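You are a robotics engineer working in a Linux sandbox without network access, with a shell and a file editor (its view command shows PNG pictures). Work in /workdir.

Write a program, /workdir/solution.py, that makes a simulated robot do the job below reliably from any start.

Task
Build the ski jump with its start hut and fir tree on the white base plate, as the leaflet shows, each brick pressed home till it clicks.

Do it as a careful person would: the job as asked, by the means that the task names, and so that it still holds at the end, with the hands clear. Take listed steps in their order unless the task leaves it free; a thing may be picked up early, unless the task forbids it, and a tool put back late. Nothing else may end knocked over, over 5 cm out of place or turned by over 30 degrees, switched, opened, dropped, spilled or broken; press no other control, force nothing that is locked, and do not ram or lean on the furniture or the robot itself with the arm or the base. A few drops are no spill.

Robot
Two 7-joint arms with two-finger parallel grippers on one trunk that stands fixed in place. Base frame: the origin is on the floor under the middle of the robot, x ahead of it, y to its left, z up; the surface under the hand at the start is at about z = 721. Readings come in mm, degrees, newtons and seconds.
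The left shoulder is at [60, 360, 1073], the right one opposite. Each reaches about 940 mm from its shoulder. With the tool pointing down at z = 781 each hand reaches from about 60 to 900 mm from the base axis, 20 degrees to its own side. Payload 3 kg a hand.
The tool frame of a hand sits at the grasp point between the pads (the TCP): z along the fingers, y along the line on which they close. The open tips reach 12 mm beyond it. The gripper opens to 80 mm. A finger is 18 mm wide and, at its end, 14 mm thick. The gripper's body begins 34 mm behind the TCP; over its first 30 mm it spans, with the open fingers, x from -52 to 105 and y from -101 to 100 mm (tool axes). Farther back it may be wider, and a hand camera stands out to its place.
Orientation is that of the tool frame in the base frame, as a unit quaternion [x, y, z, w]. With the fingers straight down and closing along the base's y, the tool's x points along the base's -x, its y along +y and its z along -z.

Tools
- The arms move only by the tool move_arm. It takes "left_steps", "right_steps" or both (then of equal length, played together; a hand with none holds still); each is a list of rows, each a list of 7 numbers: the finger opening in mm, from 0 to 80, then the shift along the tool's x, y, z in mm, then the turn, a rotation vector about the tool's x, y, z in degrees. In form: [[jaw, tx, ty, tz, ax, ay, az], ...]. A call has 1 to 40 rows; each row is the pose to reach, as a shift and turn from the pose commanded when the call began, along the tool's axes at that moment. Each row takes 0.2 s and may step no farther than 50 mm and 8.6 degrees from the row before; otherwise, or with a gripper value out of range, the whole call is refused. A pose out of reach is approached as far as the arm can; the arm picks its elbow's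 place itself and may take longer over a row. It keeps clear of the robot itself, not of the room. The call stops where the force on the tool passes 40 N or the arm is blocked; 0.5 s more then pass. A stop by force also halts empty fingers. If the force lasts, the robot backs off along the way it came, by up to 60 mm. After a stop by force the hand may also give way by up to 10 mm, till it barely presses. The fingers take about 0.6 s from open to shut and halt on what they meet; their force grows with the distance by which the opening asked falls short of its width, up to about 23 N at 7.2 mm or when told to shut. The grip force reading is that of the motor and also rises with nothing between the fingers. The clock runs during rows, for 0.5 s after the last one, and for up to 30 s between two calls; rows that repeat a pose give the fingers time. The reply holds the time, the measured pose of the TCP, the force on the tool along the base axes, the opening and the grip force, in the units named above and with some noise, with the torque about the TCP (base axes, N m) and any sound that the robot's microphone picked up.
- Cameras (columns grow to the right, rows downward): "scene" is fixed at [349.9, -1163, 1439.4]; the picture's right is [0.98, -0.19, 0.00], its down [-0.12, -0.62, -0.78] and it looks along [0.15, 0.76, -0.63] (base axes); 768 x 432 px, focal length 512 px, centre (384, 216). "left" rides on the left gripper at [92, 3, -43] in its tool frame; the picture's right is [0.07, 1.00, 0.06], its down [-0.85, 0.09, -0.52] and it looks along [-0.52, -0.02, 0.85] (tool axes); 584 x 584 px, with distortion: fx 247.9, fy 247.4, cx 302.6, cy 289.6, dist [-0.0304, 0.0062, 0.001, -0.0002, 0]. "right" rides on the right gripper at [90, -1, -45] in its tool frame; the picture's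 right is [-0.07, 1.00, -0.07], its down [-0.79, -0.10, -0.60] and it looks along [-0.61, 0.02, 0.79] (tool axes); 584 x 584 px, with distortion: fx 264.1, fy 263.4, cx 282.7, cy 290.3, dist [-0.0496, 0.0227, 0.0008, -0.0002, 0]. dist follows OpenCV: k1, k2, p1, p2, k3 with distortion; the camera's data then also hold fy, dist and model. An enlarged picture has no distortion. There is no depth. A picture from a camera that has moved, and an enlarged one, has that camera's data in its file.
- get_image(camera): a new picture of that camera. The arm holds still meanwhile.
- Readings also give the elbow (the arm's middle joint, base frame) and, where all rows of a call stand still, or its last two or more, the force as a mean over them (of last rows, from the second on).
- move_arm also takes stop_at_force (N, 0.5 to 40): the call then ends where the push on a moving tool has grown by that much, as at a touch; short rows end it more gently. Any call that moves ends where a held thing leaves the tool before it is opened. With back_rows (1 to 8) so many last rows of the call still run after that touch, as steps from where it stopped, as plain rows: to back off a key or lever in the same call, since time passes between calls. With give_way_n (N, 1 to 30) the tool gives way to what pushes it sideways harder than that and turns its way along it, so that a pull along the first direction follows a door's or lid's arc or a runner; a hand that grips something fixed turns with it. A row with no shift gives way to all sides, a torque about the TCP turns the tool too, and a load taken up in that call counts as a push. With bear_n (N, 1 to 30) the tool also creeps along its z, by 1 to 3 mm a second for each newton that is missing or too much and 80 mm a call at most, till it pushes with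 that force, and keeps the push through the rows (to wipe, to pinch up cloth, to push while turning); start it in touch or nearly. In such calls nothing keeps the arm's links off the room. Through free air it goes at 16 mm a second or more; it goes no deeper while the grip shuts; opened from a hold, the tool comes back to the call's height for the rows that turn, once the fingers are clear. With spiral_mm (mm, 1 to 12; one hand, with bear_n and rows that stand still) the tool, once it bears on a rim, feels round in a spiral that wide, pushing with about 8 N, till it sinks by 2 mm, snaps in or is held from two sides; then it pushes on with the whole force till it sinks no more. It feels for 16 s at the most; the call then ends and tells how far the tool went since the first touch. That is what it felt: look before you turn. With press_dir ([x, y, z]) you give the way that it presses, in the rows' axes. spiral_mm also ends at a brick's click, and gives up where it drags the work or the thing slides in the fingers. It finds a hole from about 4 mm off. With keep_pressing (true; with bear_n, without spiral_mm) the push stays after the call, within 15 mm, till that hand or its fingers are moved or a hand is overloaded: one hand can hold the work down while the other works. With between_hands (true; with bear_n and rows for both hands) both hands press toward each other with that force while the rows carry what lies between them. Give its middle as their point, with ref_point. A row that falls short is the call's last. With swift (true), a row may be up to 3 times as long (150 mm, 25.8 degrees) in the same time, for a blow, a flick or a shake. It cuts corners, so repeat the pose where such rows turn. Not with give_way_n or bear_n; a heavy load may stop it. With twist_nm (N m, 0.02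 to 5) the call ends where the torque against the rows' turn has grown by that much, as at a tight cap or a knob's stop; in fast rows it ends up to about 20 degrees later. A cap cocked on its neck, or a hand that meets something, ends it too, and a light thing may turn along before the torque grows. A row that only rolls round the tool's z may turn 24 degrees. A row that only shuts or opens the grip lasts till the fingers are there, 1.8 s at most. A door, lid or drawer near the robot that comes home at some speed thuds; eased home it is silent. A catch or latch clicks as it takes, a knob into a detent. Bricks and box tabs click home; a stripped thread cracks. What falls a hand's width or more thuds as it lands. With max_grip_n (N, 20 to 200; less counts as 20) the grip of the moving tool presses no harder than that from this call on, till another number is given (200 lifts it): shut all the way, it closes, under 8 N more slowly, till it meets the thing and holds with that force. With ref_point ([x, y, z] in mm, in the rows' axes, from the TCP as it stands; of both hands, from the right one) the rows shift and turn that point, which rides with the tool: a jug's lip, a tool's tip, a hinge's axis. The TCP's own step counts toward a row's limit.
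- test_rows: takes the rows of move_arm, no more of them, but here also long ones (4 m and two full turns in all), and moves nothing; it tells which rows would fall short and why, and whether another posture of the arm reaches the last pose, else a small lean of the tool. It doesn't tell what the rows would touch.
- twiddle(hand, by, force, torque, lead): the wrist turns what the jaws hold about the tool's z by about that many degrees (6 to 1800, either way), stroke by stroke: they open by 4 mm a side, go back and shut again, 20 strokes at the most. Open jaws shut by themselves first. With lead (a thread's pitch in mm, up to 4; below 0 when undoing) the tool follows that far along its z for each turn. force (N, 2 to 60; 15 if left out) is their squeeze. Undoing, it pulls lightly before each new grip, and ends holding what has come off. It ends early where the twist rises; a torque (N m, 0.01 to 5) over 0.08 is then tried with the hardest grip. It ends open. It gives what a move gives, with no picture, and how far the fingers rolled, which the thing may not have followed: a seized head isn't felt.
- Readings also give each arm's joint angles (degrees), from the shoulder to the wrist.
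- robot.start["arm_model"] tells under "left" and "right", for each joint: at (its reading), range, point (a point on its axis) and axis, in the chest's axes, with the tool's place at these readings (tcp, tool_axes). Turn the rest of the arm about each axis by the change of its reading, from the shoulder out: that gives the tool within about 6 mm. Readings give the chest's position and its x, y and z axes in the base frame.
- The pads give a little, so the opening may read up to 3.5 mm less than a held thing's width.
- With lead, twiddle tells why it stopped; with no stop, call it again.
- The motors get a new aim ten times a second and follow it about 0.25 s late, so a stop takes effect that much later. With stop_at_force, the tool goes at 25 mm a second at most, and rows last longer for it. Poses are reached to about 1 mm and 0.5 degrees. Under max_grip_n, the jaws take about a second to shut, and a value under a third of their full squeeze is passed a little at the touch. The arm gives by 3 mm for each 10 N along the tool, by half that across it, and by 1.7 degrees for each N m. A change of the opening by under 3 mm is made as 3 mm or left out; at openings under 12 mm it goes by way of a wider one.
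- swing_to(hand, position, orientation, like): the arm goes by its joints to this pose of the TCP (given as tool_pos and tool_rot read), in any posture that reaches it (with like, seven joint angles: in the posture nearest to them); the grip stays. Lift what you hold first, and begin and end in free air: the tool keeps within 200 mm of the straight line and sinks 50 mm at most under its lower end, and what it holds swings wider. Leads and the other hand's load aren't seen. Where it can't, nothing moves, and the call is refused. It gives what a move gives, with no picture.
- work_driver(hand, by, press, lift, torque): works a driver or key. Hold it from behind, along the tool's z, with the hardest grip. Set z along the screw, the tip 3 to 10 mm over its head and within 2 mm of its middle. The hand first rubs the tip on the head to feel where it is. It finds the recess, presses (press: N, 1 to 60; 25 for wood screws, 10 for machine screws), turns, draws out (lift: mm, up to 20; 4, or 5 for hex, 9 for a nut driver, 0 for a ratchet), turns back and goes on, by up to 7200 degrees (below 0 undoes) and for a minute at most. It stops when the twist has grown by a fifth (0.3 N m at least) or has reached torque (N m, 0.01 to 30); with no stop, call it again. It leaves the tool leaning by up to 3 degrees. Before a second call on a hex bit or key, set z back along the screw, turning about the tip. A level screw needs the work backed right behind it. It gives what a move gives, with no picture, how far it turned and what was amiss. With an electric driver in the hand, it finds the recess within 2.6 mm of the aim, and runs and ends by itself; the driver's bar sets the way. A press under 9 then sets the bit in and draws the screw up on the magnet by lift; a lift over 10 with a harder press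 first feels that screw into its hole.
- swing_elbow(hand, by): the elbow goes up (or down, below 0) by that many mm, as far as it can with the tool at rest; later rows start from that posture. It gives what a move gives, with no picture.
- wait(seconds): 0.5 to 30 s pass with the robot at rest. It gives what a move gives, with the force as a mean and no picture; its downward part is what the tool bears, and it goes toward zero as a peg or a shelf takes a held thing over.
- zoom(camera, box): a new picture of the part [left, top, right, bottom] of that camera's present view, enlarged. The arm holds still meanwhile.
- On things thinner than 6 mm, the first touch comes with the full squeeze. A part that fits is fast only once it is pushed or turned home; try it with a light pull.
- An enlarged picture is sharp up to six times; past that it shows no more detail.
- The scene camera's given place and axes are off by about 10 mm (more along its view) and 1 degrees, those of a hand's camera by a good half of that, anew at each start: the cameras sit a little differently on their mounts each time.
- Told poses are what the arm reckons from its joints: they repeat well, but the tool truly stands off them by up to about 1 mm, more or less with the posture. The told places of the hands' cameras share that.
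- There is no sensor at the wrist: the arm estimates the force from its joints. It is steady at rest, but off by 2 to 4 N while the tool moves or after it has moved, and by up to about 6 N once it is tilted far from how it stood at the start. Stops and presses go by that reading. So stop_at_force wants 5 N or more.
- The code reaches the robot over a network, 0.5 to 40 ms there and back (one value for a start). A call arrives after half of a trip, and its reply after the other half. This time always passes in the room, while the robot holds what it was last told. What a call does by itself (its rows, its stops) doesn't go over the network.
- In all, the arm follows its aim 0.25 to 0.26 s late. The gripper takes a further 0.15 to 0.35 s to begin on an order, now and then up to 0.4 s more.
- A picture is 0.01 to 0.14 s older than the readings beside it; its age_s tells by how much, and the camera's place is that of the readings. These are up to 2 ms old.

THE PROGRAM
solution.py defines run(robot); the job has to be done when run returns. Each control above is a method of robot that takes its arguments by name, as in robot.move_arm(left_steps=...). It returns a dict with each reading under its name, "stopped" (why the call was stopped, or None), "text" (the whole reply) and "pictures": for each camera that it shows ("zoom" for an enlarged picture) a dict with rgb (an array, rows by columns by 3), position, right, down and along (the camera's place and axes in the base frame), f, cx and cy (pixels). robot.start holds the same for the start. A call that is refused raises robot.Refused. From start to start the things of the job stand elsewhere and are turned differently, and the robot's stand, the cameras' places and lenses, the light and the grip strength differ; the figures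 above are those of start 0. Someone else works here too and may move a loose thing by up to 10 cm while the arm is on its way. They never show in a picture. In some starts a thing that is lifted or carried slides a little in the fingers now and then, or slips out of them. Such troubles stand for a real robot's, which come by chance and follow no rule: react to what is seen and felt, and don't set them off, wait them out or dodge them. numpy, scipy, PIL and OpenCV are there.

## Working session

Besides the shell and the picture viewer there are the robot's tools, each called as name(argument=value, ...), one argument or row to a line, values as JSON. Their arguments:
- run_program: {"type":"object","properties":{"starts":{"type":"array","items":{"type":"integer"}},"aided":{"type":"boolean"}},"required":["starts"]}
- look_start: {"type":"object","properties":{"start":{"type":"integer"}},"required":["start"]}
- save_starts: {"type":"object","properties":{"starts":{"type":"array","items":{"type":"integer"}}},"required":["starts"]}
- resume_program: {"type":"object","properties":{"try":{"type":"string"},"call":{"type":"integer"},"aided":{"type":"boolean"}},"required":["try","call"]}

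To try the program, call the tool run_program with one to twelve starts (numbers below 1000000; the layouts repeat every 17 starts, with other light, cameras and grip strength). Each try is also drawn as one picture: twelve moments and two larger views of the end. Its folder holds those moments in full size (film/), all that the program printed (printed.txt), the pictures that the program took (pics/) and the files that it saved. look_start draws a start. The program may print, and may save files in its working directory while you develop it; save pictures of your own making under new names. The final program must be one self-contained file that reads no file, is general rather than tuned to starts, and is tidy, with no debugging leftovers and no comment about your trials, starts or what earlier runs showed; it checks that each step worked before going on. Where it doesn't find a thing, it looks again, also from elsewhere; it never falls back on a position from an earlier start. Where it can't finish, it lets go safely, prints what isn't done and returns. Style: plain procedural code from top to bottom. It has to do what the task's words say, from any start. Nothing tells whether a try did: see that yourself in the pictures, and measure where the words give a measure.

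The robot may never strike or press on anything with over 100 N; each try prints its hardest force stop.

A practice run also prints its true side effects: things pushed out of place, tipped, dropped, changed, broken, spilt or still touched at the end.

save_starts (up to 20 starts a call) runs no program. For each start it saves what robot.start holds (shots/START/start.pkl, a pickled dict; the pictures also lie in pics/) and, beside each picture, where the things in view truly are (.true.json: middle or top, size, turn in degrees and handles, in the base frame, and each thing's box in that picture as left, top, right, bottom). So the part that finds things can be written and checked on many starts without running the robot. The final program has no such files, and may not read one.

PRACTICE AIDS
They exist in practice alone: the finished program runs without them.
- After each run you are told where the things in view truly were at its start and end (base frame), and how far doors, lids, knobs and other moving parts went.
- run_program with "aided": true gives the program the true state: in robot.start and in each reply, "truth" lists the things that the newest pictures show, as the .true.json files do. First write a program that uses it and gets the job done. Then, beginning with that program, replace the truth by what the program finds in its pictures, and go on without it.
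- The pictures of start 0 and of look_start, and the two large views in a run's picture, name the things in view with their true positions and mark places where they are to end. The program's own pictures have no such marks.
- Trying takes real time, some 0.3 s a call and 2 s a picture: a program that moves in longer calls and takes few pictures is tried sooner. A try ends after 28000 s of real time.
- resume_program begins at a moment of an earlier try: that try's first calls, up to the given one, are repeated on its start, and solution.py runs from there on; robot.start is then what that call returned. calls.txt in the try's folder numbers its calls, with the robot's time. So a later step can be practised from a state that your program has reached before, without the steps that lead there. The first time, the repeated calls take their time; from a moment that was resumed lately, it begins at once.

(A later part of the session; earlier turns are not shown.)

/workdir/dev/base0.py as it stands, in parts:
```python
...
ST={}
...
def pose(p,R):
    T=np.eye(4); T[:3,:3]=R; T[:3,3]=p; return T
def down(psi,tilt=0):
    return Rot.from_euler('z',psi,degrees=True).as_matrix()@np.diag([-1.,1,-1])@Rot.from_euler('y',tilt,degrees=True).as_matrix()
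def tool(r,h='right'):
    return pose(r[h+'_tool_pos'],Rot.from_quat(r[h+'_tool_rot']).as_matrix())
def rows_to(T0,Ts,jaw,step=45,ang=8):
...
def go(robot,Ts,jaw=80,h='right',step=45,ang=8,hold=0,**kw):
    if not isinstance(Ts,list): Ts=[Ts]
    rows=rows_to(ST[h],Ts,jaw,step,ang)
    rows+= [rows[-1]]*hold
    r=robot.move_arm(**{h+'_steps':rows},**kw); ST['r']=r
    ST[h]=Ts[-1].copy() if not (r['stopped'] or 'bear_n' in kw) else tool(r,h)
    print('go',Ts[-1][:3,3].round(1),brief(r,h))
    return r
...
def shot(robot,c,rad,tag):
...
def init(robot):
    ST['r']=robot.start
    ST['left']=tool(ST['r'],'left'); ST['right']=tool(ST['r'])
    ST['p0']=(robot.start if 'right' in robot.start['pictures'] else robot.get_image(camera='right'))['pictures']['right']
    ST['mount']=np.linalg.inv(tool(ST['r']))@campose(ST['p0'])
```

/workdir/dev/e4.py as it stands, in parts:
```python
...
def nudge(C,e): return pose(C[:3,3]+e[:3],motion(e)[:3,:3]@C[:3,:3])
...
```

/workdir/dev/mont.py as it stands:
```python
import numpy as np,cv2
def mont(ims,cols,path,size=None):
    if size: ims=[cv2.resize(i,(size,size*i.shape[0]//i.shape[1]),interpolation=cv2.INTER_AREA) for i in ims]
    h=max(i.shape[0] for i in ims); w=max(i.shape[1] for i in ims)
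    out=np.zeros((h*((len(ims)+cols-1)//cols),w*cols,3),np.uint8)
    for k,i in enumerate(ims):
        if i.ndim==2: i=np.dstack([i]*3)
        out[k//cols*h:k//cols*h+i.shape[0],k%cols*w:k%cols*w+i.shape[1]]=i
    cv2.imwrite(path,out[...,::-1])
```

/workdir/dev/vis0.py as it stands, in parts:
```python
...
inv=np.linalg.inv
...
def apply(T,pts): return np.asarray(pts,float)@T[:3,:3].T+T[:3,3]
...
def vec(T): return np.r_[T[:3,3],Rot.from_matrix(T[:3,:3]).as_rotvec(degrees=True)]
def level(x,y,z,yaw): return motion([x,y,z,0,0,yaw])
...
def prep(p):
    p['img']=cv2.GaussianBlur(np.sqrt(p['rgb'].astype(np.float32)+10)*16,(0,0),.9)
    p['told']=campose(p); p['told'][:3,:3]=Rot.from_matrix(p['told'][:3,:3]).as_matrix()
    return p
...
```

```bash
cd /workdir; python3 - <<'E'
s=open('dev/e4.py').read()
s=s[:s.index("def run")]
s+="""
def seq(robot,T,offs):
    Ts=[nudge(T,np.array(list(o)+[0]*(6-len(o)),float)) for o in offs]
    rows=rows_to(ST['right'],Ts,40)
    r=robot.move_arm(right_steps=rows); ST['r']=r; ST['right']=Ts[-1]
    A=tool(r); return np.r_[A[:3,3]-Ts[-1][:3,3],vec(A@inv(Ts[-1]))[3:]]
def run(robot):
    init(robot)
    go(robot,pose([400,330,1050],down(0)),h='left')
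    T=pose([600,-400,790],down(130))
    go(robot,T,jaw=40)
    rng=np.random.default_rng(0)
    def circ(n,r0,per,z0=0,zr=0): return [(r0*(1-k/n)*np.cos(2*np.pi*k/per),r0*(1-k/n)*np.sin(2*np.pi*k/per),z0*(1-k/n)+zr*(1-k/n)*np.sin(2*np.pi*k/per)) for k in range(n+1)]
    S=dict(plain=[(0,0,10),(0,0,10),(0,0,5),(0,0,0)],hold=[(0,0,10),(0,0,10),(0,0,5)]+[(0,0,0)]*12,
       slow=[(0,0,z) for z in range(10,-1,-1)],c4=circ(12,2,4),c4z=circ(12,2,4,6),c4long=circ(24,1.5,4,0,1.5),c3=circ(12,2,3,0,2),c6=circ(18,1.5,6,3))
    for k,o in S.items():
        E=[]
        for i in range(7):
            a=list(rng.normal(size=6)*[3,3,0,.5,.5,.5]+[0,0,12,0,0,0])
            E.append(seq(robot,T,[a,a,a]+o))
        print(k,np.mean(E,0),np.std(E,0))
    print(' '*2500)
"""
open('dev/e5.py','w').write(s)
E
cat dev/base0.py dev/vis0.py dev/e5.py > solution.py
```

```text
(no output)
```

run_program(
  starts=[0],
  aided=true,
)

```text
start 0: the program ran to its end; ended at 228 s after 58 calls; force stops 0; side effects: none; picture: runs/011_start0/film.png
truly, at the start (base frame, mm): white base plate middle [567.0, -448.0, 727.0], turned 130.0 degrees; grey two-by-four brick middle [541.0, -629.0, 733.0], turned 136.0 degrees; grey two-by-two brick middle [401.0, -418.0, 733.0], turned 82.0 degrees; blue two-by-three sloped brick middle [388.0, -249.0, 733.0], turned -58.0 degrees; red two-by-four brick middle [648.0, -668.0, 733.0], turned -125.0 degrees; blue two-by-three sloped brick middle [702.0, -613.0, 733.0], turned 59.0 degrees; grey two-by-two brick middle [586.0, -704.0, 733.0], turned 142.0 degrees; blue two-by-three sloped brick middle [782.0, -771.0, 733.0], turned -55.0 degrees; blue one-by-two building tile middle [349.0, -337.0, 724.0], turned -86.0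 degrees; orange two-by-two sloped brick middle [519.0, -551.0, 733.0], turned 93.0 degrees; yellow three-by-four building plate middle [796.0, -636.0, 727.0], turned 25.0 degrees; red one-by-two window frame middle [641.0, -577.0, 743.0], turned -51.0 degrees; red one-by-two window frame middle [435.0, -138.0, 743.0], turned 139.0 degrees; black two-by-four building plate middle [282.0, -148.0, 727.0], turned -54.0 degrees; brown two-by-two brick middle [484.0, -265.0, 733.0], turned -61.0 degrees; red two-by-two sloped brick middle [527.0, -307.0, 733.0], turned 92.0 degrees
truly, at the end (base frame, mm): white base plate middle [567.0, -448.0, 727.0], turned 130.0 degrees; grey two-by-four brick middle [541.0, -629.0, 733.0], turned 136.0 degrees; grey two-by-two brick middle [401.0, -418.0, 733.0], turned 82.0 degrees; blue two-by-three sloped brick middle [388.0, -249.0, 733.0], turned -58.0 degrees; red two-by-four brick middle [648.0, -668.0, 733.0], turned -125.0 degrees; blue two-by-three sloped brick middle [702.0, -613.0, 733.0], turned 59.0 degrees; grey two-by-two brick middle [586.0, -704.0, 733.0], turned 142.0 degrees; blue two-by-three sloped brick middle [782.0, -771.0, 733.0], turned -55.0 degrees; blue one-by-two building tile middle [349.0, -337.0, 724.0], turned -86.0 degrees; orange two-by-two sloped brick middle [519.0, -551.0, 733.0], turned 93.0 degrees; yellow three-by-four building plate middle [796.0, -636.0, 727.0], turned 25.0 degrees; red one-by-two window frame middle [641.0, -577.0, 743.0], turned -51.0 degrees; red one-by-two window frame middle [435.0, -138.0, 743.0], turned 139.0 degrees; black two-by-four building plate middle [282.0, -148.0, 727.0], turned -54.0 degrees; brown two-by-two brick middle [484.0, -265.0, 733.0], turned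 -61.0 degrees; red two-by-two sloped brick middle [527.0, -307.0, 733.0], turned 92.0 degrees
```

```bash
cd /workdir; d=$(ls -d runs/* | tail -1); grep -av '^go\|^right\|^chest' $d/printed.txt | cut -c1-400 | sed 's/  */ /g'
```

```text
plain [-0.21 -0.43 -0.17 0.05 -0.09 0.09] [0.17 0.21 0.17 0.25 0.13 0.13]
hold [-0.23 -0.36 -0.01 -0.17 -0.09 0. ] [0.17 0.16 0.19 0.18 0.11 0.07]
slow [ 0. -0.57 -0.07 -0.02 0.1 0.17] [0.21 0.19 0.2 0.07 0.1 0.05]
c4 [-0.2 -0.16 -0.04 -0.08 -0.02 0.11] [0.26 0.2 0.2 0.05 0.07 0.04]
c4z [-0.2 -0.17 0. -0.11 0.03 0.1 ] [0.2 0.21 0.21 0.05 0.22 0. ]
c4long [-0.06 -0.21 -0.01 -0.08 0.13 -0.03] [0.24 0.22 0.22 0.08 0.11 0.05]
c3 [-0.06 -0.24 0.11 -0.07 0.03 -0.02] [0.18 0.21 0.26 0.18 0.14 0.09]
c6 [-0.24 -0.31 -0.19 -0.14 0.01 -0.07] [0.32 0.11 0.28 0.17 0.02 0.14]
 
```

```bash
cd /workdir; df -h . | tail -1; cat > dev/e6.py <<'E'
def hand(p,psi,tilt=0): return pose(p,down(psi,tilt))
def run(robot):
    init(robot)
    go(robot,pose([400,330,1050],down(0)),h='left')
    go(robot,hand([420,-380,1070],15),hold=2)
    v=prep(shot(robot,[600,-350,720],np.array([900,900,0])*.3,'wide'))
    robot.zoom(camera='right',box=[0,0,584,584])
    t=[t for t in robot.start['truth'] if 'base' in t['name']][0]
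    c=np.array(t['centre'])-[0,0,6]; yaw=t['yaw']-180
    shot(robot,c,np.array([120,120,0]),'plate0')
    W=level(*c,yaw)
    for x,y,z,psi,tilt in ((30,-40,130,0,0),(-60,-20,130,90,0),(60,-20,130,90,0),(0,-20,140,90,-20),(0,20,110,90,25),(-30,-40,130,170,0)):
        go(robot,W@hand([x,y,z],psi,tilt),hold=3)
        shot(robot,c,np.array([110,110,0]),'cal')
    go(robot,hand(c+[-50,-50,335],60))
    F=level(*c,-45)
    for s,t in ((-400,-80),(-400,120),(-200,120),(-200,-80),(0,-80),(0,120),(200,120),(200,-80),(400,-80),(400,120)):
        q=apply(F,[s,t,0]); d=q[:2]-[60,-360]; r=np.hypot(*d); d/=r
        go(robot,hand(np.r_[[60,-360]+d*np.clip(r-30,320,740),c[2]+335],np.degrees(np.arctan2(d[1],d[0]))),hold=2)
        shot(robot,q,np.array([150,150,0]),'survey')
    print(' '*2500)
E
cat dev/base0.py dev/vis0.py dev/e6.py > solution.py
```

```text
/dev/vda        252G  1.8G   80G   3% /
```

run_program(
  starts=[1,2,3,8],
  aided=true,
)

```text
start 1: the program ran to its end; ended at 42 s after 38 calls; force stops 0; side effects: none; picture: runs/012_start1/film.png
truly, at the start (base frame, mm): white base plate middle [625.0, -280.0, 730.0], turned 139.0 degrees; grey two-by-four brick middle [364.0, -89.0, 737.0], turned 115.0 degrees; grey two-by-two brick middle [453.0, -278.0, 737.0], turned 144.0 degrees; blue two-by-three sloped brick middle [797.0, -569.0, 737.0], turned -114.0 degrees; red two-by-four brick middle [389.0, -33.0, 737.0], turned -46.0 degrees; blue two-by-three sloped brick middle [673.0, -496.0, 737.0], turned 131.0 degrees; grey two-by-two brick middle [537.0, -36.0, 737.0], turned 152.0 degrees; blue two-by-three sloped brick middle [709.0, -574.0, 737.0], turned -37.0 degrees; blue one-by-two building tile middle [475.0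, -133.0, 728.0], turned -49.0 degrees; orange two-by-two sloped brick middle [847.0, -453.0, 737.0], turned 156.0 degrees; yellow three-by-four building plate middle [927.0, -470.0, 730.0], turned -45.0 degrees; red one-by-two window frame middle [657.0, -434.0, 746.0], turned -49.0 degrees; red one-by-two window frame middle [506.0, -85.0, 746.0], turned 138.0 degrees; black two-by-four building plate middle [304.0, -110.0, 730.0], turned -66.0 degrees; brown two-by-two brick middle [456.0, -22.0, 737.0], turned -26.0 degrees; red two-by-two sloped brick middle [525.0, -174.0, 737.0], turned 127.0 degrees
truly, at the end (base frame, mm): white base plate middle [625.0, -280.0, 730.0], turned 139.0 degrees; grey two-by-four brick middle [364.0, -89.0, 737.0], turned 115.0 degrees; grey two-by-two brick middle [453.0, -278.0, 737.0], turned 144.0 degrees; blue two-by-three sloped brick middle [797.0, -569.0, 737.0], turned -114.0 degrees; red two-by-four brick middle [389.0, -33.0, 737.0], turned -46.0 degrees; blue two-by-three sloped brick middle [673.0, -496.0, 737.0], turned 131.0 degrees; grey two-by-two brick middle [537.0, -36.0, 737.0], turned 152.0 degrees; blue two-by-three sloped brick middle [709.0, -574.0, 737.0], turned -37.0 degrees; blue one-by-two building tile middle [475.0, -133.0, 728.0], turned -49.0 degrees; orange two-by-two sloped brick middle [847.0, -453.0, 737.0], turned 156.0 degrees; yellow three-by-four building plate middle [927.0, -470.0, 730.0], turned -45.0 degrees; red one-by-two window frame middle [657.0, -434.0, 746.0], turned -49.0 degrees; red one-by-two window frame middle [506.0, -85.0, 746.0], turned 138.0 degrees; black two-by-four building plate middle [304.0, -110.0, 730.0], turned -66.0 degrees; brown two-by-two brick middle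 [456.0, -22.0, 737.0], turned -26.0 degrees; red two-by-two sloped brick middle [525.0, -174.0, 737.0], turned 127.0 degrees

start 2: the program ran to its end; ended at 43 s after 38 calls; force stops 0; side effects: none; picture: runs/012_start2/film.png
truly, at the start (base frame, mm): white base plate middle [615.0, -395.0, 726.0], turned 116.0 degrees; grey two-by-four brick middle [824.0, -725.0, 732.0], turned 92.0 degrees; grey two-by-two brick middle [555.0, -217.0, 732.0], turned 140.0 degrees; blue two-by-three sloped brick middle [429.0, -214.0, 732.0], turned -31.0 degrees; red two-by-four brick middle [325.0, -101.0, 732.0], turned -64.0 degrees; blue two-by-three sloped brick middle [485.0, -113.0, 732.0], turned 107.0 degrees; grey two-by-two brick middle [699.0, -666.0, 732.0], turned 119.0 degrees; blue two-by-three sloped brick middle [635.0, -710.0, 732.0], turned 126.0 degrees; blue one-by-two building tile middle [441.0, -131.0, 724.0], turned -40.0 degrees; orange two-by-two sloped brick middle [448.0, -389.0, 732.0], turned 141.0 degrees; yellow three-by-four building plate middle [732.0, -530.0, 726.0], turned -50.0 degrees; red one-by-two window frame middle [524.0, -519.0, 742.0], turned -40.0 degrees; red one-by-two window frame middle [397.0, -252.0, 742.0], turned 150.0 degrees; black two-by-four building plate middle [419.0, -43.0, 726.0], turned -55.0 degrees; brown two-by-two brick middle [492.0, -8.0, 732.0], turned -19.0 degrees; red two-by-two sloped brick middle [589.0, -634.0, 732.0], turned 127.0 degrees
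truly, at the end (base frame, mm): white base plate middle [615.0, -395.0, 726.0], turned 116.0 degrees; grey two-by-four brick middle [824.0, -725.0, 732.0], turned 92.0 degrees; grey two-by-two brick middle [555.0, -217.0, 732.0], turned 140.0 degrees; blue two-by-three sloped brick middle [429.0, -214.0, 732.0], turned -31.0 degrees; red two-by-four brick middle [325.0, -101.0, 732.0], turned -64.0 degrees; blue two-by-three sloped brick middle [485.0, -113.0, 732.0], turned 107.0 degrees; grey two-by-two brick middle [699.0, -666.0, 732.0], turned 119.0 degrees; blue two-by-three sloped brick middle [635.0, -710.0, 732.0], turned 126.0 degrees; blue one-by-two building tile middle [441.0, -131.0, 724.0], turned -40.0 degrees; orange two-by-two sloped brick middle [448.0, -389.0, 732.0], turned 141.0 degrees; yellow three-by-four building plate middle [732.0, -530.0, 726.0], turned -50.0 degrees; red one-by-two window frame middle [524.0, -519.0, 742.0], turned -40.0 degrees; red one-by-two window frame middle [397.0, -252.0, 742.0], turned 150.0 degrees; black two-by-four building plate middle [419.0, -43.0, 726.0], turned -55.0 degrees; brown two-by-two brick middle [492.0, -8.0, 732.0], turned -19.0 degrees; red two-by-two sloped brick middle [589.0, -634.0, 732.0], turned 127.0 degrees

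start 3: the program ran to its end; ended at 43 s after 38 calls; force stops 0; side effects: none; picture: runs/012_start3/film.png
truly, at the start (base frame, mm): white base plate middle [656.0, -310.0, 723.0], turned 138.0 degrees; grey two-by-four brick middle [448.0, 43.0, 730.0], turned 149.0 degrees; grey two-by-two brick middle [666.0, -492.0, 730.0], turned 178.0 degrees; blue two-by-three sloped brick middle [773.0, -396.0, 730.0], turned -134.0 degrees; red two-by-four brick middle [362.0, -36.0, 730.0], turned -44.0 degrees; blue two-by-three sloped brick middle [457.0, -112.0, 730.0], turned 143.0 degrees; grey two-by-two brick middle [898.0, -533.0, 730.0], turned 168.0 degrees; blue two-by-three sloped brick middle [714.0, -549.0, 730.0], turned -38.0 degrees; blue one-by-two building tile middle [367.0, -102.0, 721.0], turned -61.0 degrees; orange two-by-two sloped brick middle [404.0, -192.0, 730.0], turned 120.0 degrees; yellow three-by-four building plate middle [840.0, -341.0, 723.0], turned -41.0 degrees; red one-by-two window frame middle [723.0, -456.0, 739.0], turned -65.0 degrees; red one-by-two window frame middle [463.0, -24.0, 739.0], turned 113.0 degrees; black two-by-four building plate middle [302.0, -75.0, 723.0], turned -64.0 degrees; brown two-by-two brick middle [550.0, -192.0, 730.0], turned -72.0 degrees; red two-by-two sloped brick middle [570.0, -134.0, 730.0], turned 145.0 degrees
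truly, at the end (base frame, mm): white base plate middle [656.0, -310.0, 723.0], turned 138.0 degrees; grey two-by-four brick middle [448.0, 43.0, 730.0], turned 149.0 degrees; grey two-by-two brick middle [666.0, -492.0, 730.0], turned 178.0 degrees; blue two-by-three sloped brick middle [773.0, -396.0, 730.0], turned -134.0 degrees; red two-by-four brick middle [362.0, -36.0, 730.0], turned -44.0 degrees; blue two-by-three sloped brick middle [457.0, -112.0, 730.0], turned 143.0 degrees; grey two-by-two brick middle [898.0, -533.0, 730.0], turned 168.0 degrees; blue two-by-three sloped brick middle [714.0, -549.0, 730.0], turned -38.0 degrees; blue one-by-two building tile middle [367.0, -102.0, 721.0], turned -61.0 degrees; orange two-by-two sloped brick middle [404.0, -192.0, 730.0], turned 120.0 degrees; yellow three-by-four building plate middle [840.0, -341.0, 723.0], turned -41.0 degrees; red one-by-two window frame middle [723.0, -456.0, 739.0], turned -65.0 degrees; red one-by-two window frame middle [463.0, -24.0, 739.0], turned 113.0 degrees; black two-by-four building plate middle [302.0, -75.0, 723.0], turned -64.0 degrees; brown two-by-two brick middle [550.0, -192.0, 730.0], turned -72.0 degrees; red two-by-two sloped brick middle [570.0, -134.0, 730.0], turned 145.0 degrees

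start 8: the program ran to its end; ended at 40 s after 38 calls; force stops 0; side effects: none; picture: runs/012_start8/film.png
truly, at the start (base frame, mm): white base plate middle [709.0, -298.0, 733.0], turned 113.0 degrees; grey two-by-four brick middle [908.0, -593.0, 740.0], turned 116.0 degrees; grey two-by-two brick middle [694.0, -520.0, 740.0], turned 125.0 degrees; blue two-by-three sloped brick middle [527.0, -256.0, 740.0], turned 112.0 degrees; red two-by-four brick middle [478.0, -22.0, 740.0], turned -51.0 degrees; blue two-by-three sloped brick middle [776.0, -529.0, 740.0], turned -154.0 degrees; grey two-by-two brick middle [636.0, -162.0, 740.0], turned 123.0 degrees; blue two-by-three sloped brick middle [730.0, -591.0, 740.0], turned -34.0 degrees; blue one-by-two building tile middle [481.0, -125.0, 731.0], turned -45.0 degrees; orange two-by-two sloped brick middle [527.0, -93.0, 740.0], turned 166.0 degrees; yellow three-by-four building plate middle [926.0, -405.0, 733.0], turned -159.0 degrees; red one-by-two window frame middle [815.0, -477.0, 749.0], turned -46.0 degrees; red one-by-two window frame middle [571.0, -169.0, 749.0], turned 119.0 degrees; black two-by-four building plate middle [398.0, -57.0, 733.0], turned -58.0 degrees; brown two-by-two brick middle [891.0, -501.0, 740.0], turned -45.0 degrees; red two-by-two sloped brick middle [474.0, -300.0, 740.0], turned 126.0 degrees
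truly, at the end (base frame, mm): white base plate middle [709.0, -298.0, 733.0], turned 113.0 degrees; grey two-by-four brick middle [908.0, -593.0, 740.0], turned 116.0 degrees; grey two-by-two brick middle [694.0, -520.0, 740.0], turned 125.0 degrees; blue two-by-three sloped brick middle [527.0, -256.0, 740.0], turned 112.0 degrees; red two-by-four brick middle [478.0, -22.0, 740.0], turned -51.0 degrees; blue two-by-three sloped brick middle [776.0, -529.0, 740.0], turned -154.0 degrees; grey two-by-two brick middle [636.0, -162.0, 740.0], turned 123.0 degrees; blue two-by-three sloped brick middle [730.0, -591.0, 740.0], turned -34.0 degrees; blue one-by-two building tile middle [481.0, -125.0, 731.0], turned -45.0 degrees; orange two-by-two sloped brick middle [527.0, -93.0, 740.0], turned 166.0 degrees; yellow three-by-four building plate middle [926.0, -405.0, 733.0], turned -159.0 degrees; red one-by-two window frame middle [815.0, -477.0, 749.0], turned -46.0 degrees; red one-by-two window frame middle [571.0, -169.0, 749.0], turned 119.0 degrees; black two-by-four building plate middle [398.0, -57.0, 733.0], turned -58.0 degrees; brown two-by-two brick middle [891.0, -501.0, 740.0], turned -45.0 degrees; red two-by-two sloped brick middle [474.0, -300.0, 740.0], turned 126.0 degrees
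```

```bash
cd /workdir; ls runs; d=$(ls -d runs/*start2 | tail -1); python3 -c "
import sys,glob; sys.path.insert(0,'dev')
from mont import *
F=sorted(glob.glob('$d/pics/*zoom.png'))[1:]
mont([cv2.imread(f)[...,::-1] for f in F],6,'pics/a.png',290)
"
```

```text
002_start0
003_start9
005_start0
006_start0
007_start0
008_start0
009_start0
010_start0
011_start0
012_start1
012_start2
012_start3
012_start8
```

View /workdir/pics/a.png

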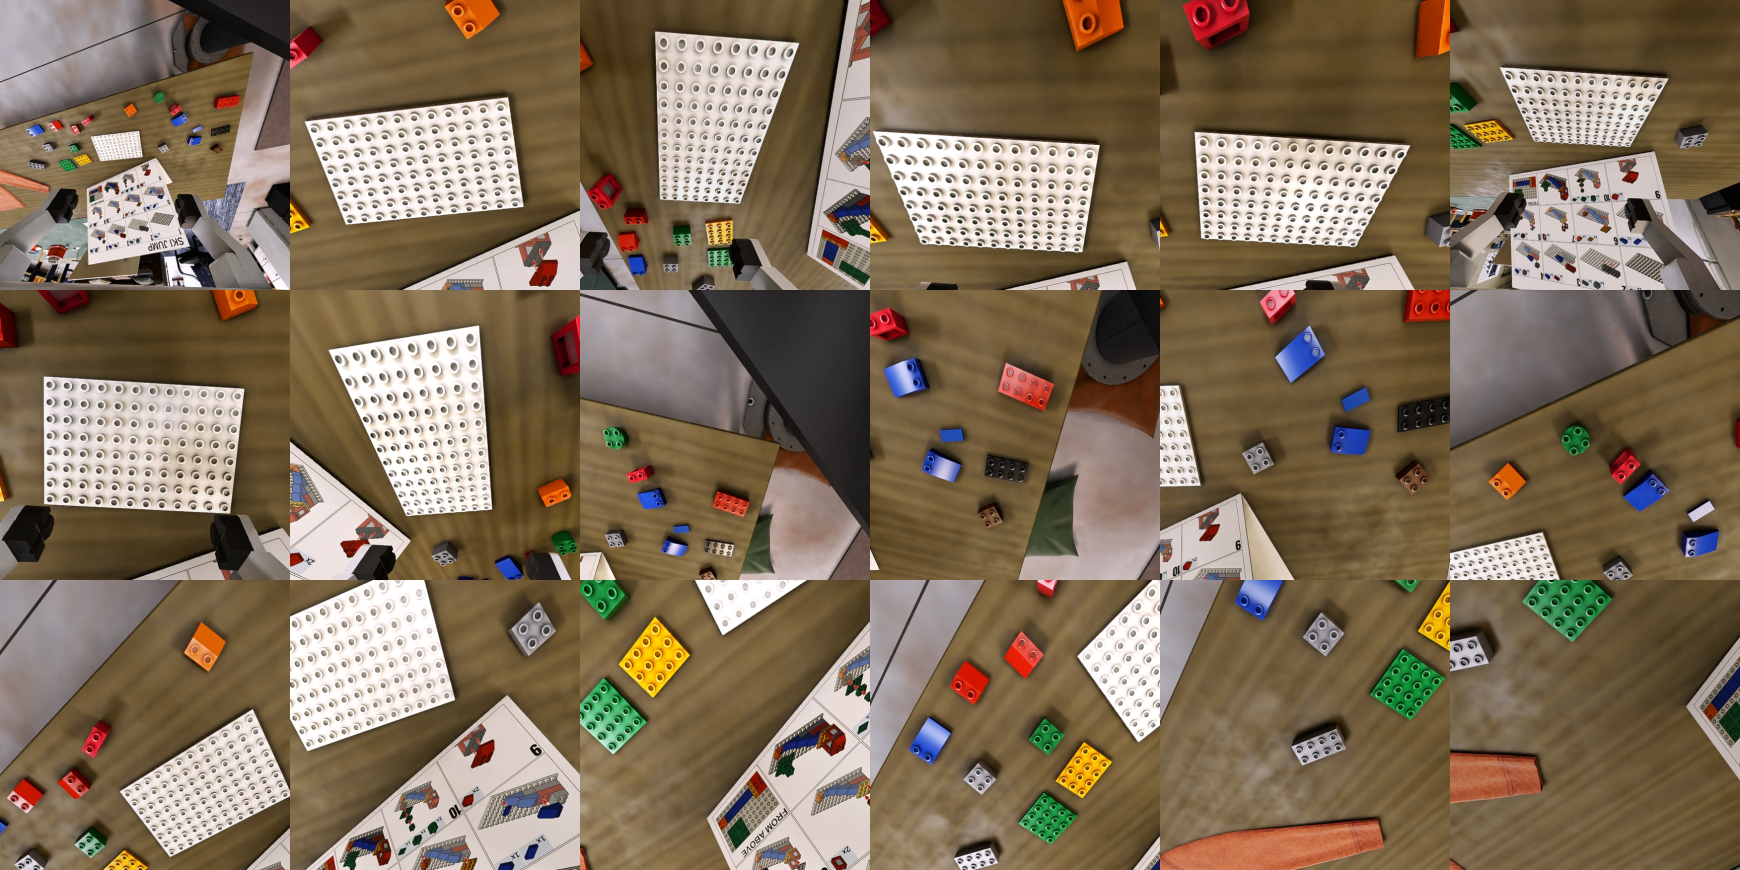

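```bash
cd /workdir && ls && ls dev runs && cat dev/base0.py && cat dev/vis0.py
```

```text
dev
pics
rect.py
runs
shots
solution.py
start0
truth.py
dev:
E0.pkl
base0.py
e1.py
e2.py
e3.py
e4.py
e5.py
e6.py
g1.py
g2.py
g3.py
mont.py
vis0.py

runs:
002_start0
003_start9
005_start0
006_start0
007_start0
008_start0
009_start0
010_start0
011_start0
012_start1
012_start2
012_start3
012_start8
import numpy as np, pickle, cv2, time
from scipy.spatial.transform import Rotation as Rot
ST={}
np.set_printoptions(suppress=True,precision=2,linewidth=170)
def pose(p,R):
    T=np.eye(4); T[:3,:3]=R; T[:3,3]=p; return T
def down(psi,tilt=0):
    return Rot.from_euler('z',psi,degrees=True).as_matrix()@np.diag([-1.,1,-1])@Rot.from_euler('y',tilt,degrees=True).as_matrix()
def tool(r,h='right'):
    return pose(r[h+'_tool_pos'],Rot.from_quat(r[h+'_tool_rot']).as_matrix())
def rows_to(T0,Ts,jaw,step=45,ang=8):
    rows=[];A=T0
    for B in Ts:
        rv=Rot.from_matrix(A[:3,:3].T@B[:3,:3]).as_rotvec()
        n=int(max(1,np.ceil(np.linalg.norm(B[:3,3]-A[:3,3])/step),np.ceil(np.degrees(np.linalg.norm(rv))/ang)))
        for k in range(1,n+1):
            C=pose(A[:3,3]+(B[:3,3]-A[:3,3])*k/n,A[:3,:3]@Rot.from_rotvec(rv*k/n).as_matrix())
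            D=np.linalg.inv(T0)@C
            rows.append([float(jaw)]+D[:3,3].tolist()+Rot.from_matrix(D[:3,:3]).as_rotvec(degrees=True).tolist())
        A=B
    return rows
def brief(r,h='right'):
    extra=[l for l in r['text'].split('\n') if not l.startswith(('left','right','clock','chest'))]
    T=tool(r,h)
    e=Rot.from_matrix(T[:3,:3]@np.diag([-1.,1,-1])).as_euler('ZYX',degrees=True).round(2)
    return f"t={r['clock']} p={r[h+'_tool_pos']} e={e} F={r[h+'_wrist_force']} M={r[h+'_torque']} o={r[h+'_opening']} g={r[h+'_grasp_force']} {extra}"
def go(robot,Ts,jaw=80,h='right',step=45,ang=8,hold=0,**kw):
    if not isinstance(Ts,list): Ts=[Ts]
    rows=rows_to(ST[h],Ts,jaw,step,ang)
    rows+= [rows[-1]]*hold
    r=robot.move_arm(**{h+'_steps':rows},**kw); ST['r']=r
    ST[h]=Ts[-1].copy() if not (r['stopped'] or 'bear_n' in kw) else tool(r,h)
    print('go',Ts[-1][:3,3].round(1),brief(r,h))
    return r
def proj(p,X):
    X=np.atleast_2d(X)-p['position']
    x=X@p['right']/(X@p['along']); y=X@p['down']/(X@p['along'])
    if 'dist' in p:
        k1,k2,p1,p2,k3=p['dist']; r2=x*x+y*y; s=1+k1*r2+k2*r2*r2
        x,y=x*s+2*p1*x*y+p2*(r2+2*x*x),y*s+p1*(r2+2*y*y)+2*p2*x*y
    return np.c_[p['f']*x+p['cx'],p.get('fy',p['f'])*y+p['cy']]
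def campose(p): return pose(p['position'],np.c_[p['right'],p['down'],p['along']])
PICS=[]
def shot(robot,c,rad,tag):
    p0=dict(ST['p0'])
    C=tool(ST['r'])@ST['mount']
    p0.update(position=C[:3,3],right=C[:3,0],down=C[:3,1],along=C[:3,2])
    if c is None:
        r=robot.get_image(camera='right'); p=r['pictures']['right']
    else:
        uv=proj(p0,np.array(c)+np.array([[a,b,d] for a in(-1,1) for b in (-1,1) for d in(-1,1)])*rad)
        m=(uv.min(0)+uv.max(0))/2; s=min(max((uv.max(0)-uv.min(0)).max()/2,49),292)
        m=np.clip(m,s,584-s)
        r=robot.zoom(camera='right',box=[float(v) for v in (m[0]-s,m[1]-s,m[0]+s,m[1]+s)]); p=r['pictures']['zoom']
    p=dict(p); p['tag']=tag; p['r']={k:v for k,v in ST['r'].items() if k not in('pictures','text')}; p['truth']=r.get('truth'); p['cmd']=ST['right'].copy()
    PICS.append(p); return p
def init(robot):
    ST['r']=robot.start
    ST['left']=tool(ST['r'],'left'); ST['right']=tool(ST['r'])
    ST['p0']=(robot.start if 'right' in robot.start['pictures'] else robot.get_image(camera='right'))['pictures']['right']
    ST['mount']=np.linalg.inv(tool(ST['r']))@campose(ST['p0'])
from scipy.optimize import least_squares
from scipy.spatial import cKDTree
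from scipy import ndimage
inv=np.linalg.inv
PITCH,TALL,FLAT=16.0,19.2,6.4
STUD_H,STUD_R,HOLE_R,LIP,GAP=4.15,4.62,2.9,7.0,0.25
def unit(v): return v/np.maximum(np.linalg.norm(v,axis=-1,keepdims=True),1e-9)
def apply(T,pts): return np.asarray(pts,float)@T[:3,:3].T+T[:3,3]
def motion(v):
    return pose(v[:3],Rot.from_rotvec(v[3:],degrees=True).as_matrix())
def vec(T): return np.r_[T[:3,3],Rot.from_matrix(T[:3,:3]).as_rotvec(degrees=True)]
def level(x,y,z,yaw): return motion([x,y,z,0,0,yaw])
def yaw_of(T): return np.degrees(np.arctan2(T[1,0],T[0,0]))

def prism(outline, axis, span, step, sharp=25):
    """rows: point, tangent, normal a, normal b, crease flag"""
    rows=[]; planes=[np.r_[axis,span[1]],np.r_[-axis,-span[0]]]
    nxt=np.roll(outline,-1,0)
    normals=unit(np.cross(nxt-outline,axis))
    normals*=np.sign(((outline-outline.mean(0))*normals).sum(1))[:,None]
    for a,b,n,m in zip(outline,nxt,normals,np.roll(normals,1,0)):
        planes.append(np.r_[n,n@a])
        lo,hi=axis*span[0],axis*span[1]
        for p,q,o in ((a+lo,b+lo,-axis),(a+hi,b+hi,axis),(a+lo,a+hi,m)):
            k=max(1,int(np.linalg.norm(q-p)/step))
            for t in (np.arange(k)+.5)/k:
                rows.append(np.r_[p+t*(q-p),unit(q-p),n,o,n@o<np.cos(np.radians(sharp))])
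    return np.array(rows),np.array(planes)
def circle(r,n):
    a=2*np.pi*np.arange(n)/n
    return r*np.c_[np.cos(a),np.sin(a),0*a]
X,Y,Z=np.eye(3)
def make_shape(nx,ny,h,form='box'):
    a,b=nx*8-GAP,ny*8-GAP
    studs=np.array([[16*i-8*(nx-1),16*j-8*(ny-1),h+STUD_H] for i in range(nx) for j in range(ny)])
    if form=='round':
        edges,planes=prism(circle(a,48),Z,(0,h),1.5)
    else:
        top=[[a,0,LIP],[16-nx*8,0,h]] if form=='slope' else [[a,0,h]]
        edges,planes=prism(np.array([[-a,0,0],[a,0,0]]+top+[[-a,0,h]]),Y,(-b,b),1.5)
    studs=studs[:{'slope':ny,'tile':0}.get(form,len(studs))]
    n=12 if nx>4 else 16
    ring=circle(1,n)
    part=np.zeros(len(edges))
    for k,r in ((1,STUD_R),(2,HOLE_R)):
        for s in studs:
            edges=np.r_[edges,np.c_[s+r*ring,np.cross(Z,ring),np.tile(np.r_[Z,Z,1],(n,1))]]
            part=np.r_[part,np.full(n,k)]
    return dict(edges=edges,part=part,planes=planes,studs=studs,size=np.array([2*a,2*b,h]),form=form)
def visible(shape,eye):
    e=shape['edges']; ray=eye-e[:,:3]; u=unit(ray)
    fa,fb=(u*e[:,6:9]).sum(1)>0,(u*e[:,9:12]).sum(1)>0
    ok=(fa^fb)|(fa&fb&(e[:,12]>0))
    k=np.flatnonzero(ok&(shape['part']==0))
    if len(shape['studs']):
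        h=shape['size'][2]; d=ray[k]
        t=np.clip(np.sort((np.array([h,h+STUD_H+.3])-e[k,2:3])/d[:,2:3],1),0,1)
        off=shape['studs'][None,:,:2]-e[k,None,:2]
        s=np.clip((off*d[:,None,:2]).sum(2)/(d[:,:2]**2).sum(1)[:,None],t[:,:1],t[:,1:])
        near=np.linalg.norm(off-s[...,None]*d[:,None,:2],axis=2).min(1)
        ok[k[(near<STUD_R+.3)&(t[:,1]>t[:,0])]]=False
    return ok
def pixels(view,pts):
    return view['f']*pts[...,:2]/np.maximum(pts[...,2:],1e-3)+[view['cx']-.5,view['cy']-.5]
def sample(img,uv):
    uv=uv.astype(np.float32)
    return cv2.remap(img,uv[...,0],uv[...,1],cv2.INTER_LINEAR,borderMode=cv2.BORDER_REPLICATE)
def prep(p):
    p['img']=cv2.GaussianBlur(np.sqrt(p['rgb'].astype(np.float32)+10)*16,(0,0),.9)
    p['told']=campose(p); p['told'][:3,:3]=Rot.from_matrix(p['told'][:3,:3]).as_matrix()
    return p
def match_edges(view,shape,T,reach,keep=None):
    """T: shape in camera. reach in mm."""
    ok=visible(shape,inv(T)[:3,3])
    if keep is not None: ok&=keep
    idx=np.flatnonzero(ok); e=shape['edges'][idx]
    pc=apply(T,e[:,:3]); uv=pixels(view,pc)
    inside=(uv>4).all(1)&(uv<579).all(1)&(pc[:,2]>20)
    idx,e,pc,uv=idx[inside],e[inside],pc[inside],uv[inside]
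    t=unit(pixels(view,apply(T,e[:,:3]+.1*e[:,3:6]))-uv); n=np.c_[t[:,1],-t[:,0]]
    scale=view['f']/pc[:,2]
    span=np.maximum(reach*scale,1.5)
    R=int(np.ceil(span.max()))+2
    s=np.arange(-R,R+1.)
    line=uv[:,None]+s[None,:,None]*n[:,None]
    prof=sum(sample(view['img'],line+k*t[:,None]) for k in (-1.5,0,1.5))/3
    g=np.linalg.norm(prof[:,2:]-prof[:,:-2],axis=2)/2
    a,b,c=g[:,:-2],g[:,1:-1],g[:,2:]
    d=s[2:-2]+.5*(a-c)/np.minimum(a-2*b+c,-1e-6)
    merit=np.where((b>=a)&(b>c)&(abs(d)<=span[:,None]),b/(b+15)*np.exp(-np.minimum(d/span[:,None],3)**2),0)
    k=merit.argmax(1); i=np.arange(len(k))
    strength=np.where(merit[i,k]>0,b[i,k],0)
    d=np.where(strength>0,d[i,k],0)
    return dict(idx=idx,pts=e[:,:3],n=n,at=uv+d[:,None]*n,w=strength**2/(strength**2+16),scale=scale,off=d/scale,g=strength)
def misfit(view,m,T):
    return ((pixels(view,apply(T,m['pts']))-m['at'])*m['n']).sum(1)/m['scale']
def fit(views,shape,T,free=range(6),reaches=(3,2,1.2,.8,.5,.5),keep=None):
    """T: shape in world; view['cam']: camera in world; free: world axes about the shape's origin"""
    free=list(free)
    def moved(T,v):
        x=np.zeros(6); x[free]=v
        return pose(T[:3,3]+x[:3],motion(x)[:3,:3]@T[:3,:3])
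    for reach in reaches:
        ms=[match_edges(v,shape,inv(v['cam'])@T,reach,keep) for v in views]
        w0=np.concatenate([m['w'] for m in ms])
        res=lambda T: np.concatenate([misfit(v,m,inv(v['cam'])@T) for v,m in zip(views,ms)])
        r=res(T); J=np.array([(res(moved(T,d*.01))-r)/.01 for d in np.eye(len(free))]).T
        x=np.zeros(len(free))
        for _ in range(6):
            w=w0/(1+((r+J@x)/(reach*.35))**2)**2
            x=-np.linalg.solve(J.T@(w[:,None]*J)+.05*np.eye(len(free)),J.T@(w*r))
        T=moved(T,x)
    r=res(T)
    return T,float(np.mean(w0*np.exp(-(r/.3)**2))),ms
def ortho(view,cam,centre,half,res,img='rgb'):
    g=np.arange(-half,half,res); gx,gy=np.meshgrid(centre[0]+g,centre[1]+g)
    grid=np.dstack([gx,gy,np.full_like(gx,centre[2])])
    pc=apply(inv(cam),grid); uv=pixels(view,pc)
    h,w=view['rgb'].shape[:2]
    ok=(pc[...,2]>10)&(uv>0).all(2)&(uv<[w-1,h-1]).all(2)
    return sample(view[img],np.clip(uv,-1,1000)),ok,grid
PLATE=make_shape(12,8,FLAT)
def find_lattice(view,cam,centre):
    img,ok,grid=ortho(view,cam,centre,220,.6)
    grey=img.min(2).astype(np.float32)
    around=cv2.GaussianBlur(cv2.morphologyEx(grey,cv2.MORPH_CLOSE,np.ones((15,15))),(0,0),2)
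    dark=(cv2.GaussianBlur(grey,(0,0),5)-cv2.GaussianBlur(grey,(0,0),2.5))
    peaks=(dark==ndimage.maximum_filter(dark,25))&(dark>2)&ndimage.binary_erosion(ok,iterations=8)&(around>110)
    pts=grid[peaks]; xy=pts[:,:2]
    pairs=cKDTree(xy).query_pairs(19,output_type='ndarray')
    d=xy[pairs[:,0]]-xy[pairs[:,1]]; z=d[:,0]+1j*d[:,1]; z=z[abs(z)>13]
    votes=abs((z[:,None]/z[None])**4-1)<.3
    base=np.mean(z[votes[votes.sum(1).argmax()]]**4)**.25
    q=(xy[:,0]+1j*xy[:,1])/base
    rel=q[None]-q[:,None]
    near=(abs(rel)<3.2)&(abs(rel-np.round(rel))<.2)
    seed=near.sum(1).argmax(); good=near[seed]
    ij=np.round(np.c_[rel[seed].real,rel[seed].imag])
    for radius in (5,8,14):
        H,_=cv2.findHomography(xy[good],ij[good])
        f=cv2.perspectiveTransform(xy[None],H)[0]; ij=np.round(f)
        good=(np.linalg.norm(f-ij,axis=1)<.15)&(np.linalg.norm(ij,axis=1)<radius)
    best=None
    for cells in (ij,np.c_[ij[:,1],-ij[:,0]]):
        for i in range(-11,1):
            for j in range(-7,1):
                c=cells-[i+5.5,j+3.5]
                inside=good&(abs(c)<[6,4]).all(1)
                if best is None or inside.sum()>best[0].sum(): best=inside,c
    inside,c=best
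    obj=np.c_[c[inside]*16,np.zeros(inside.sum())]
    pc=apply(inv(cam),pts[inside])
    _,rv,tv=cv2.solvePnP(obj,np.ascontiguousarray(pc[:,:2]/pc[:,2:]),np.eye(3),None)
    return pose(tv[:,0],cv2.Rodrigues(rv)[0])@level(0,0,-FLAT-STUD_H,0),inside.sum()
def draw(view,items,zoom=1):
    im=cv2.resize(view['rgb'],None,fx=zoom,fy=zoom,interpolation=cv2.INTER_CUBIC)
    for shape,T in items:
        Tc=inv(view['cam'])@T
        uv=pixels(view,apply(Tc,shape['edges'][visible(shape,inv(Tc)[:3,3]),:3]))
        for u in (uv+.5)*zoom-.5:
            if abs(u).max()<5000: cv2.circle(im,tuple(int(a) for a in np.round(u*8)),8,(0,255,255),-1,cv2.LINE_AA,3)
    return im
```

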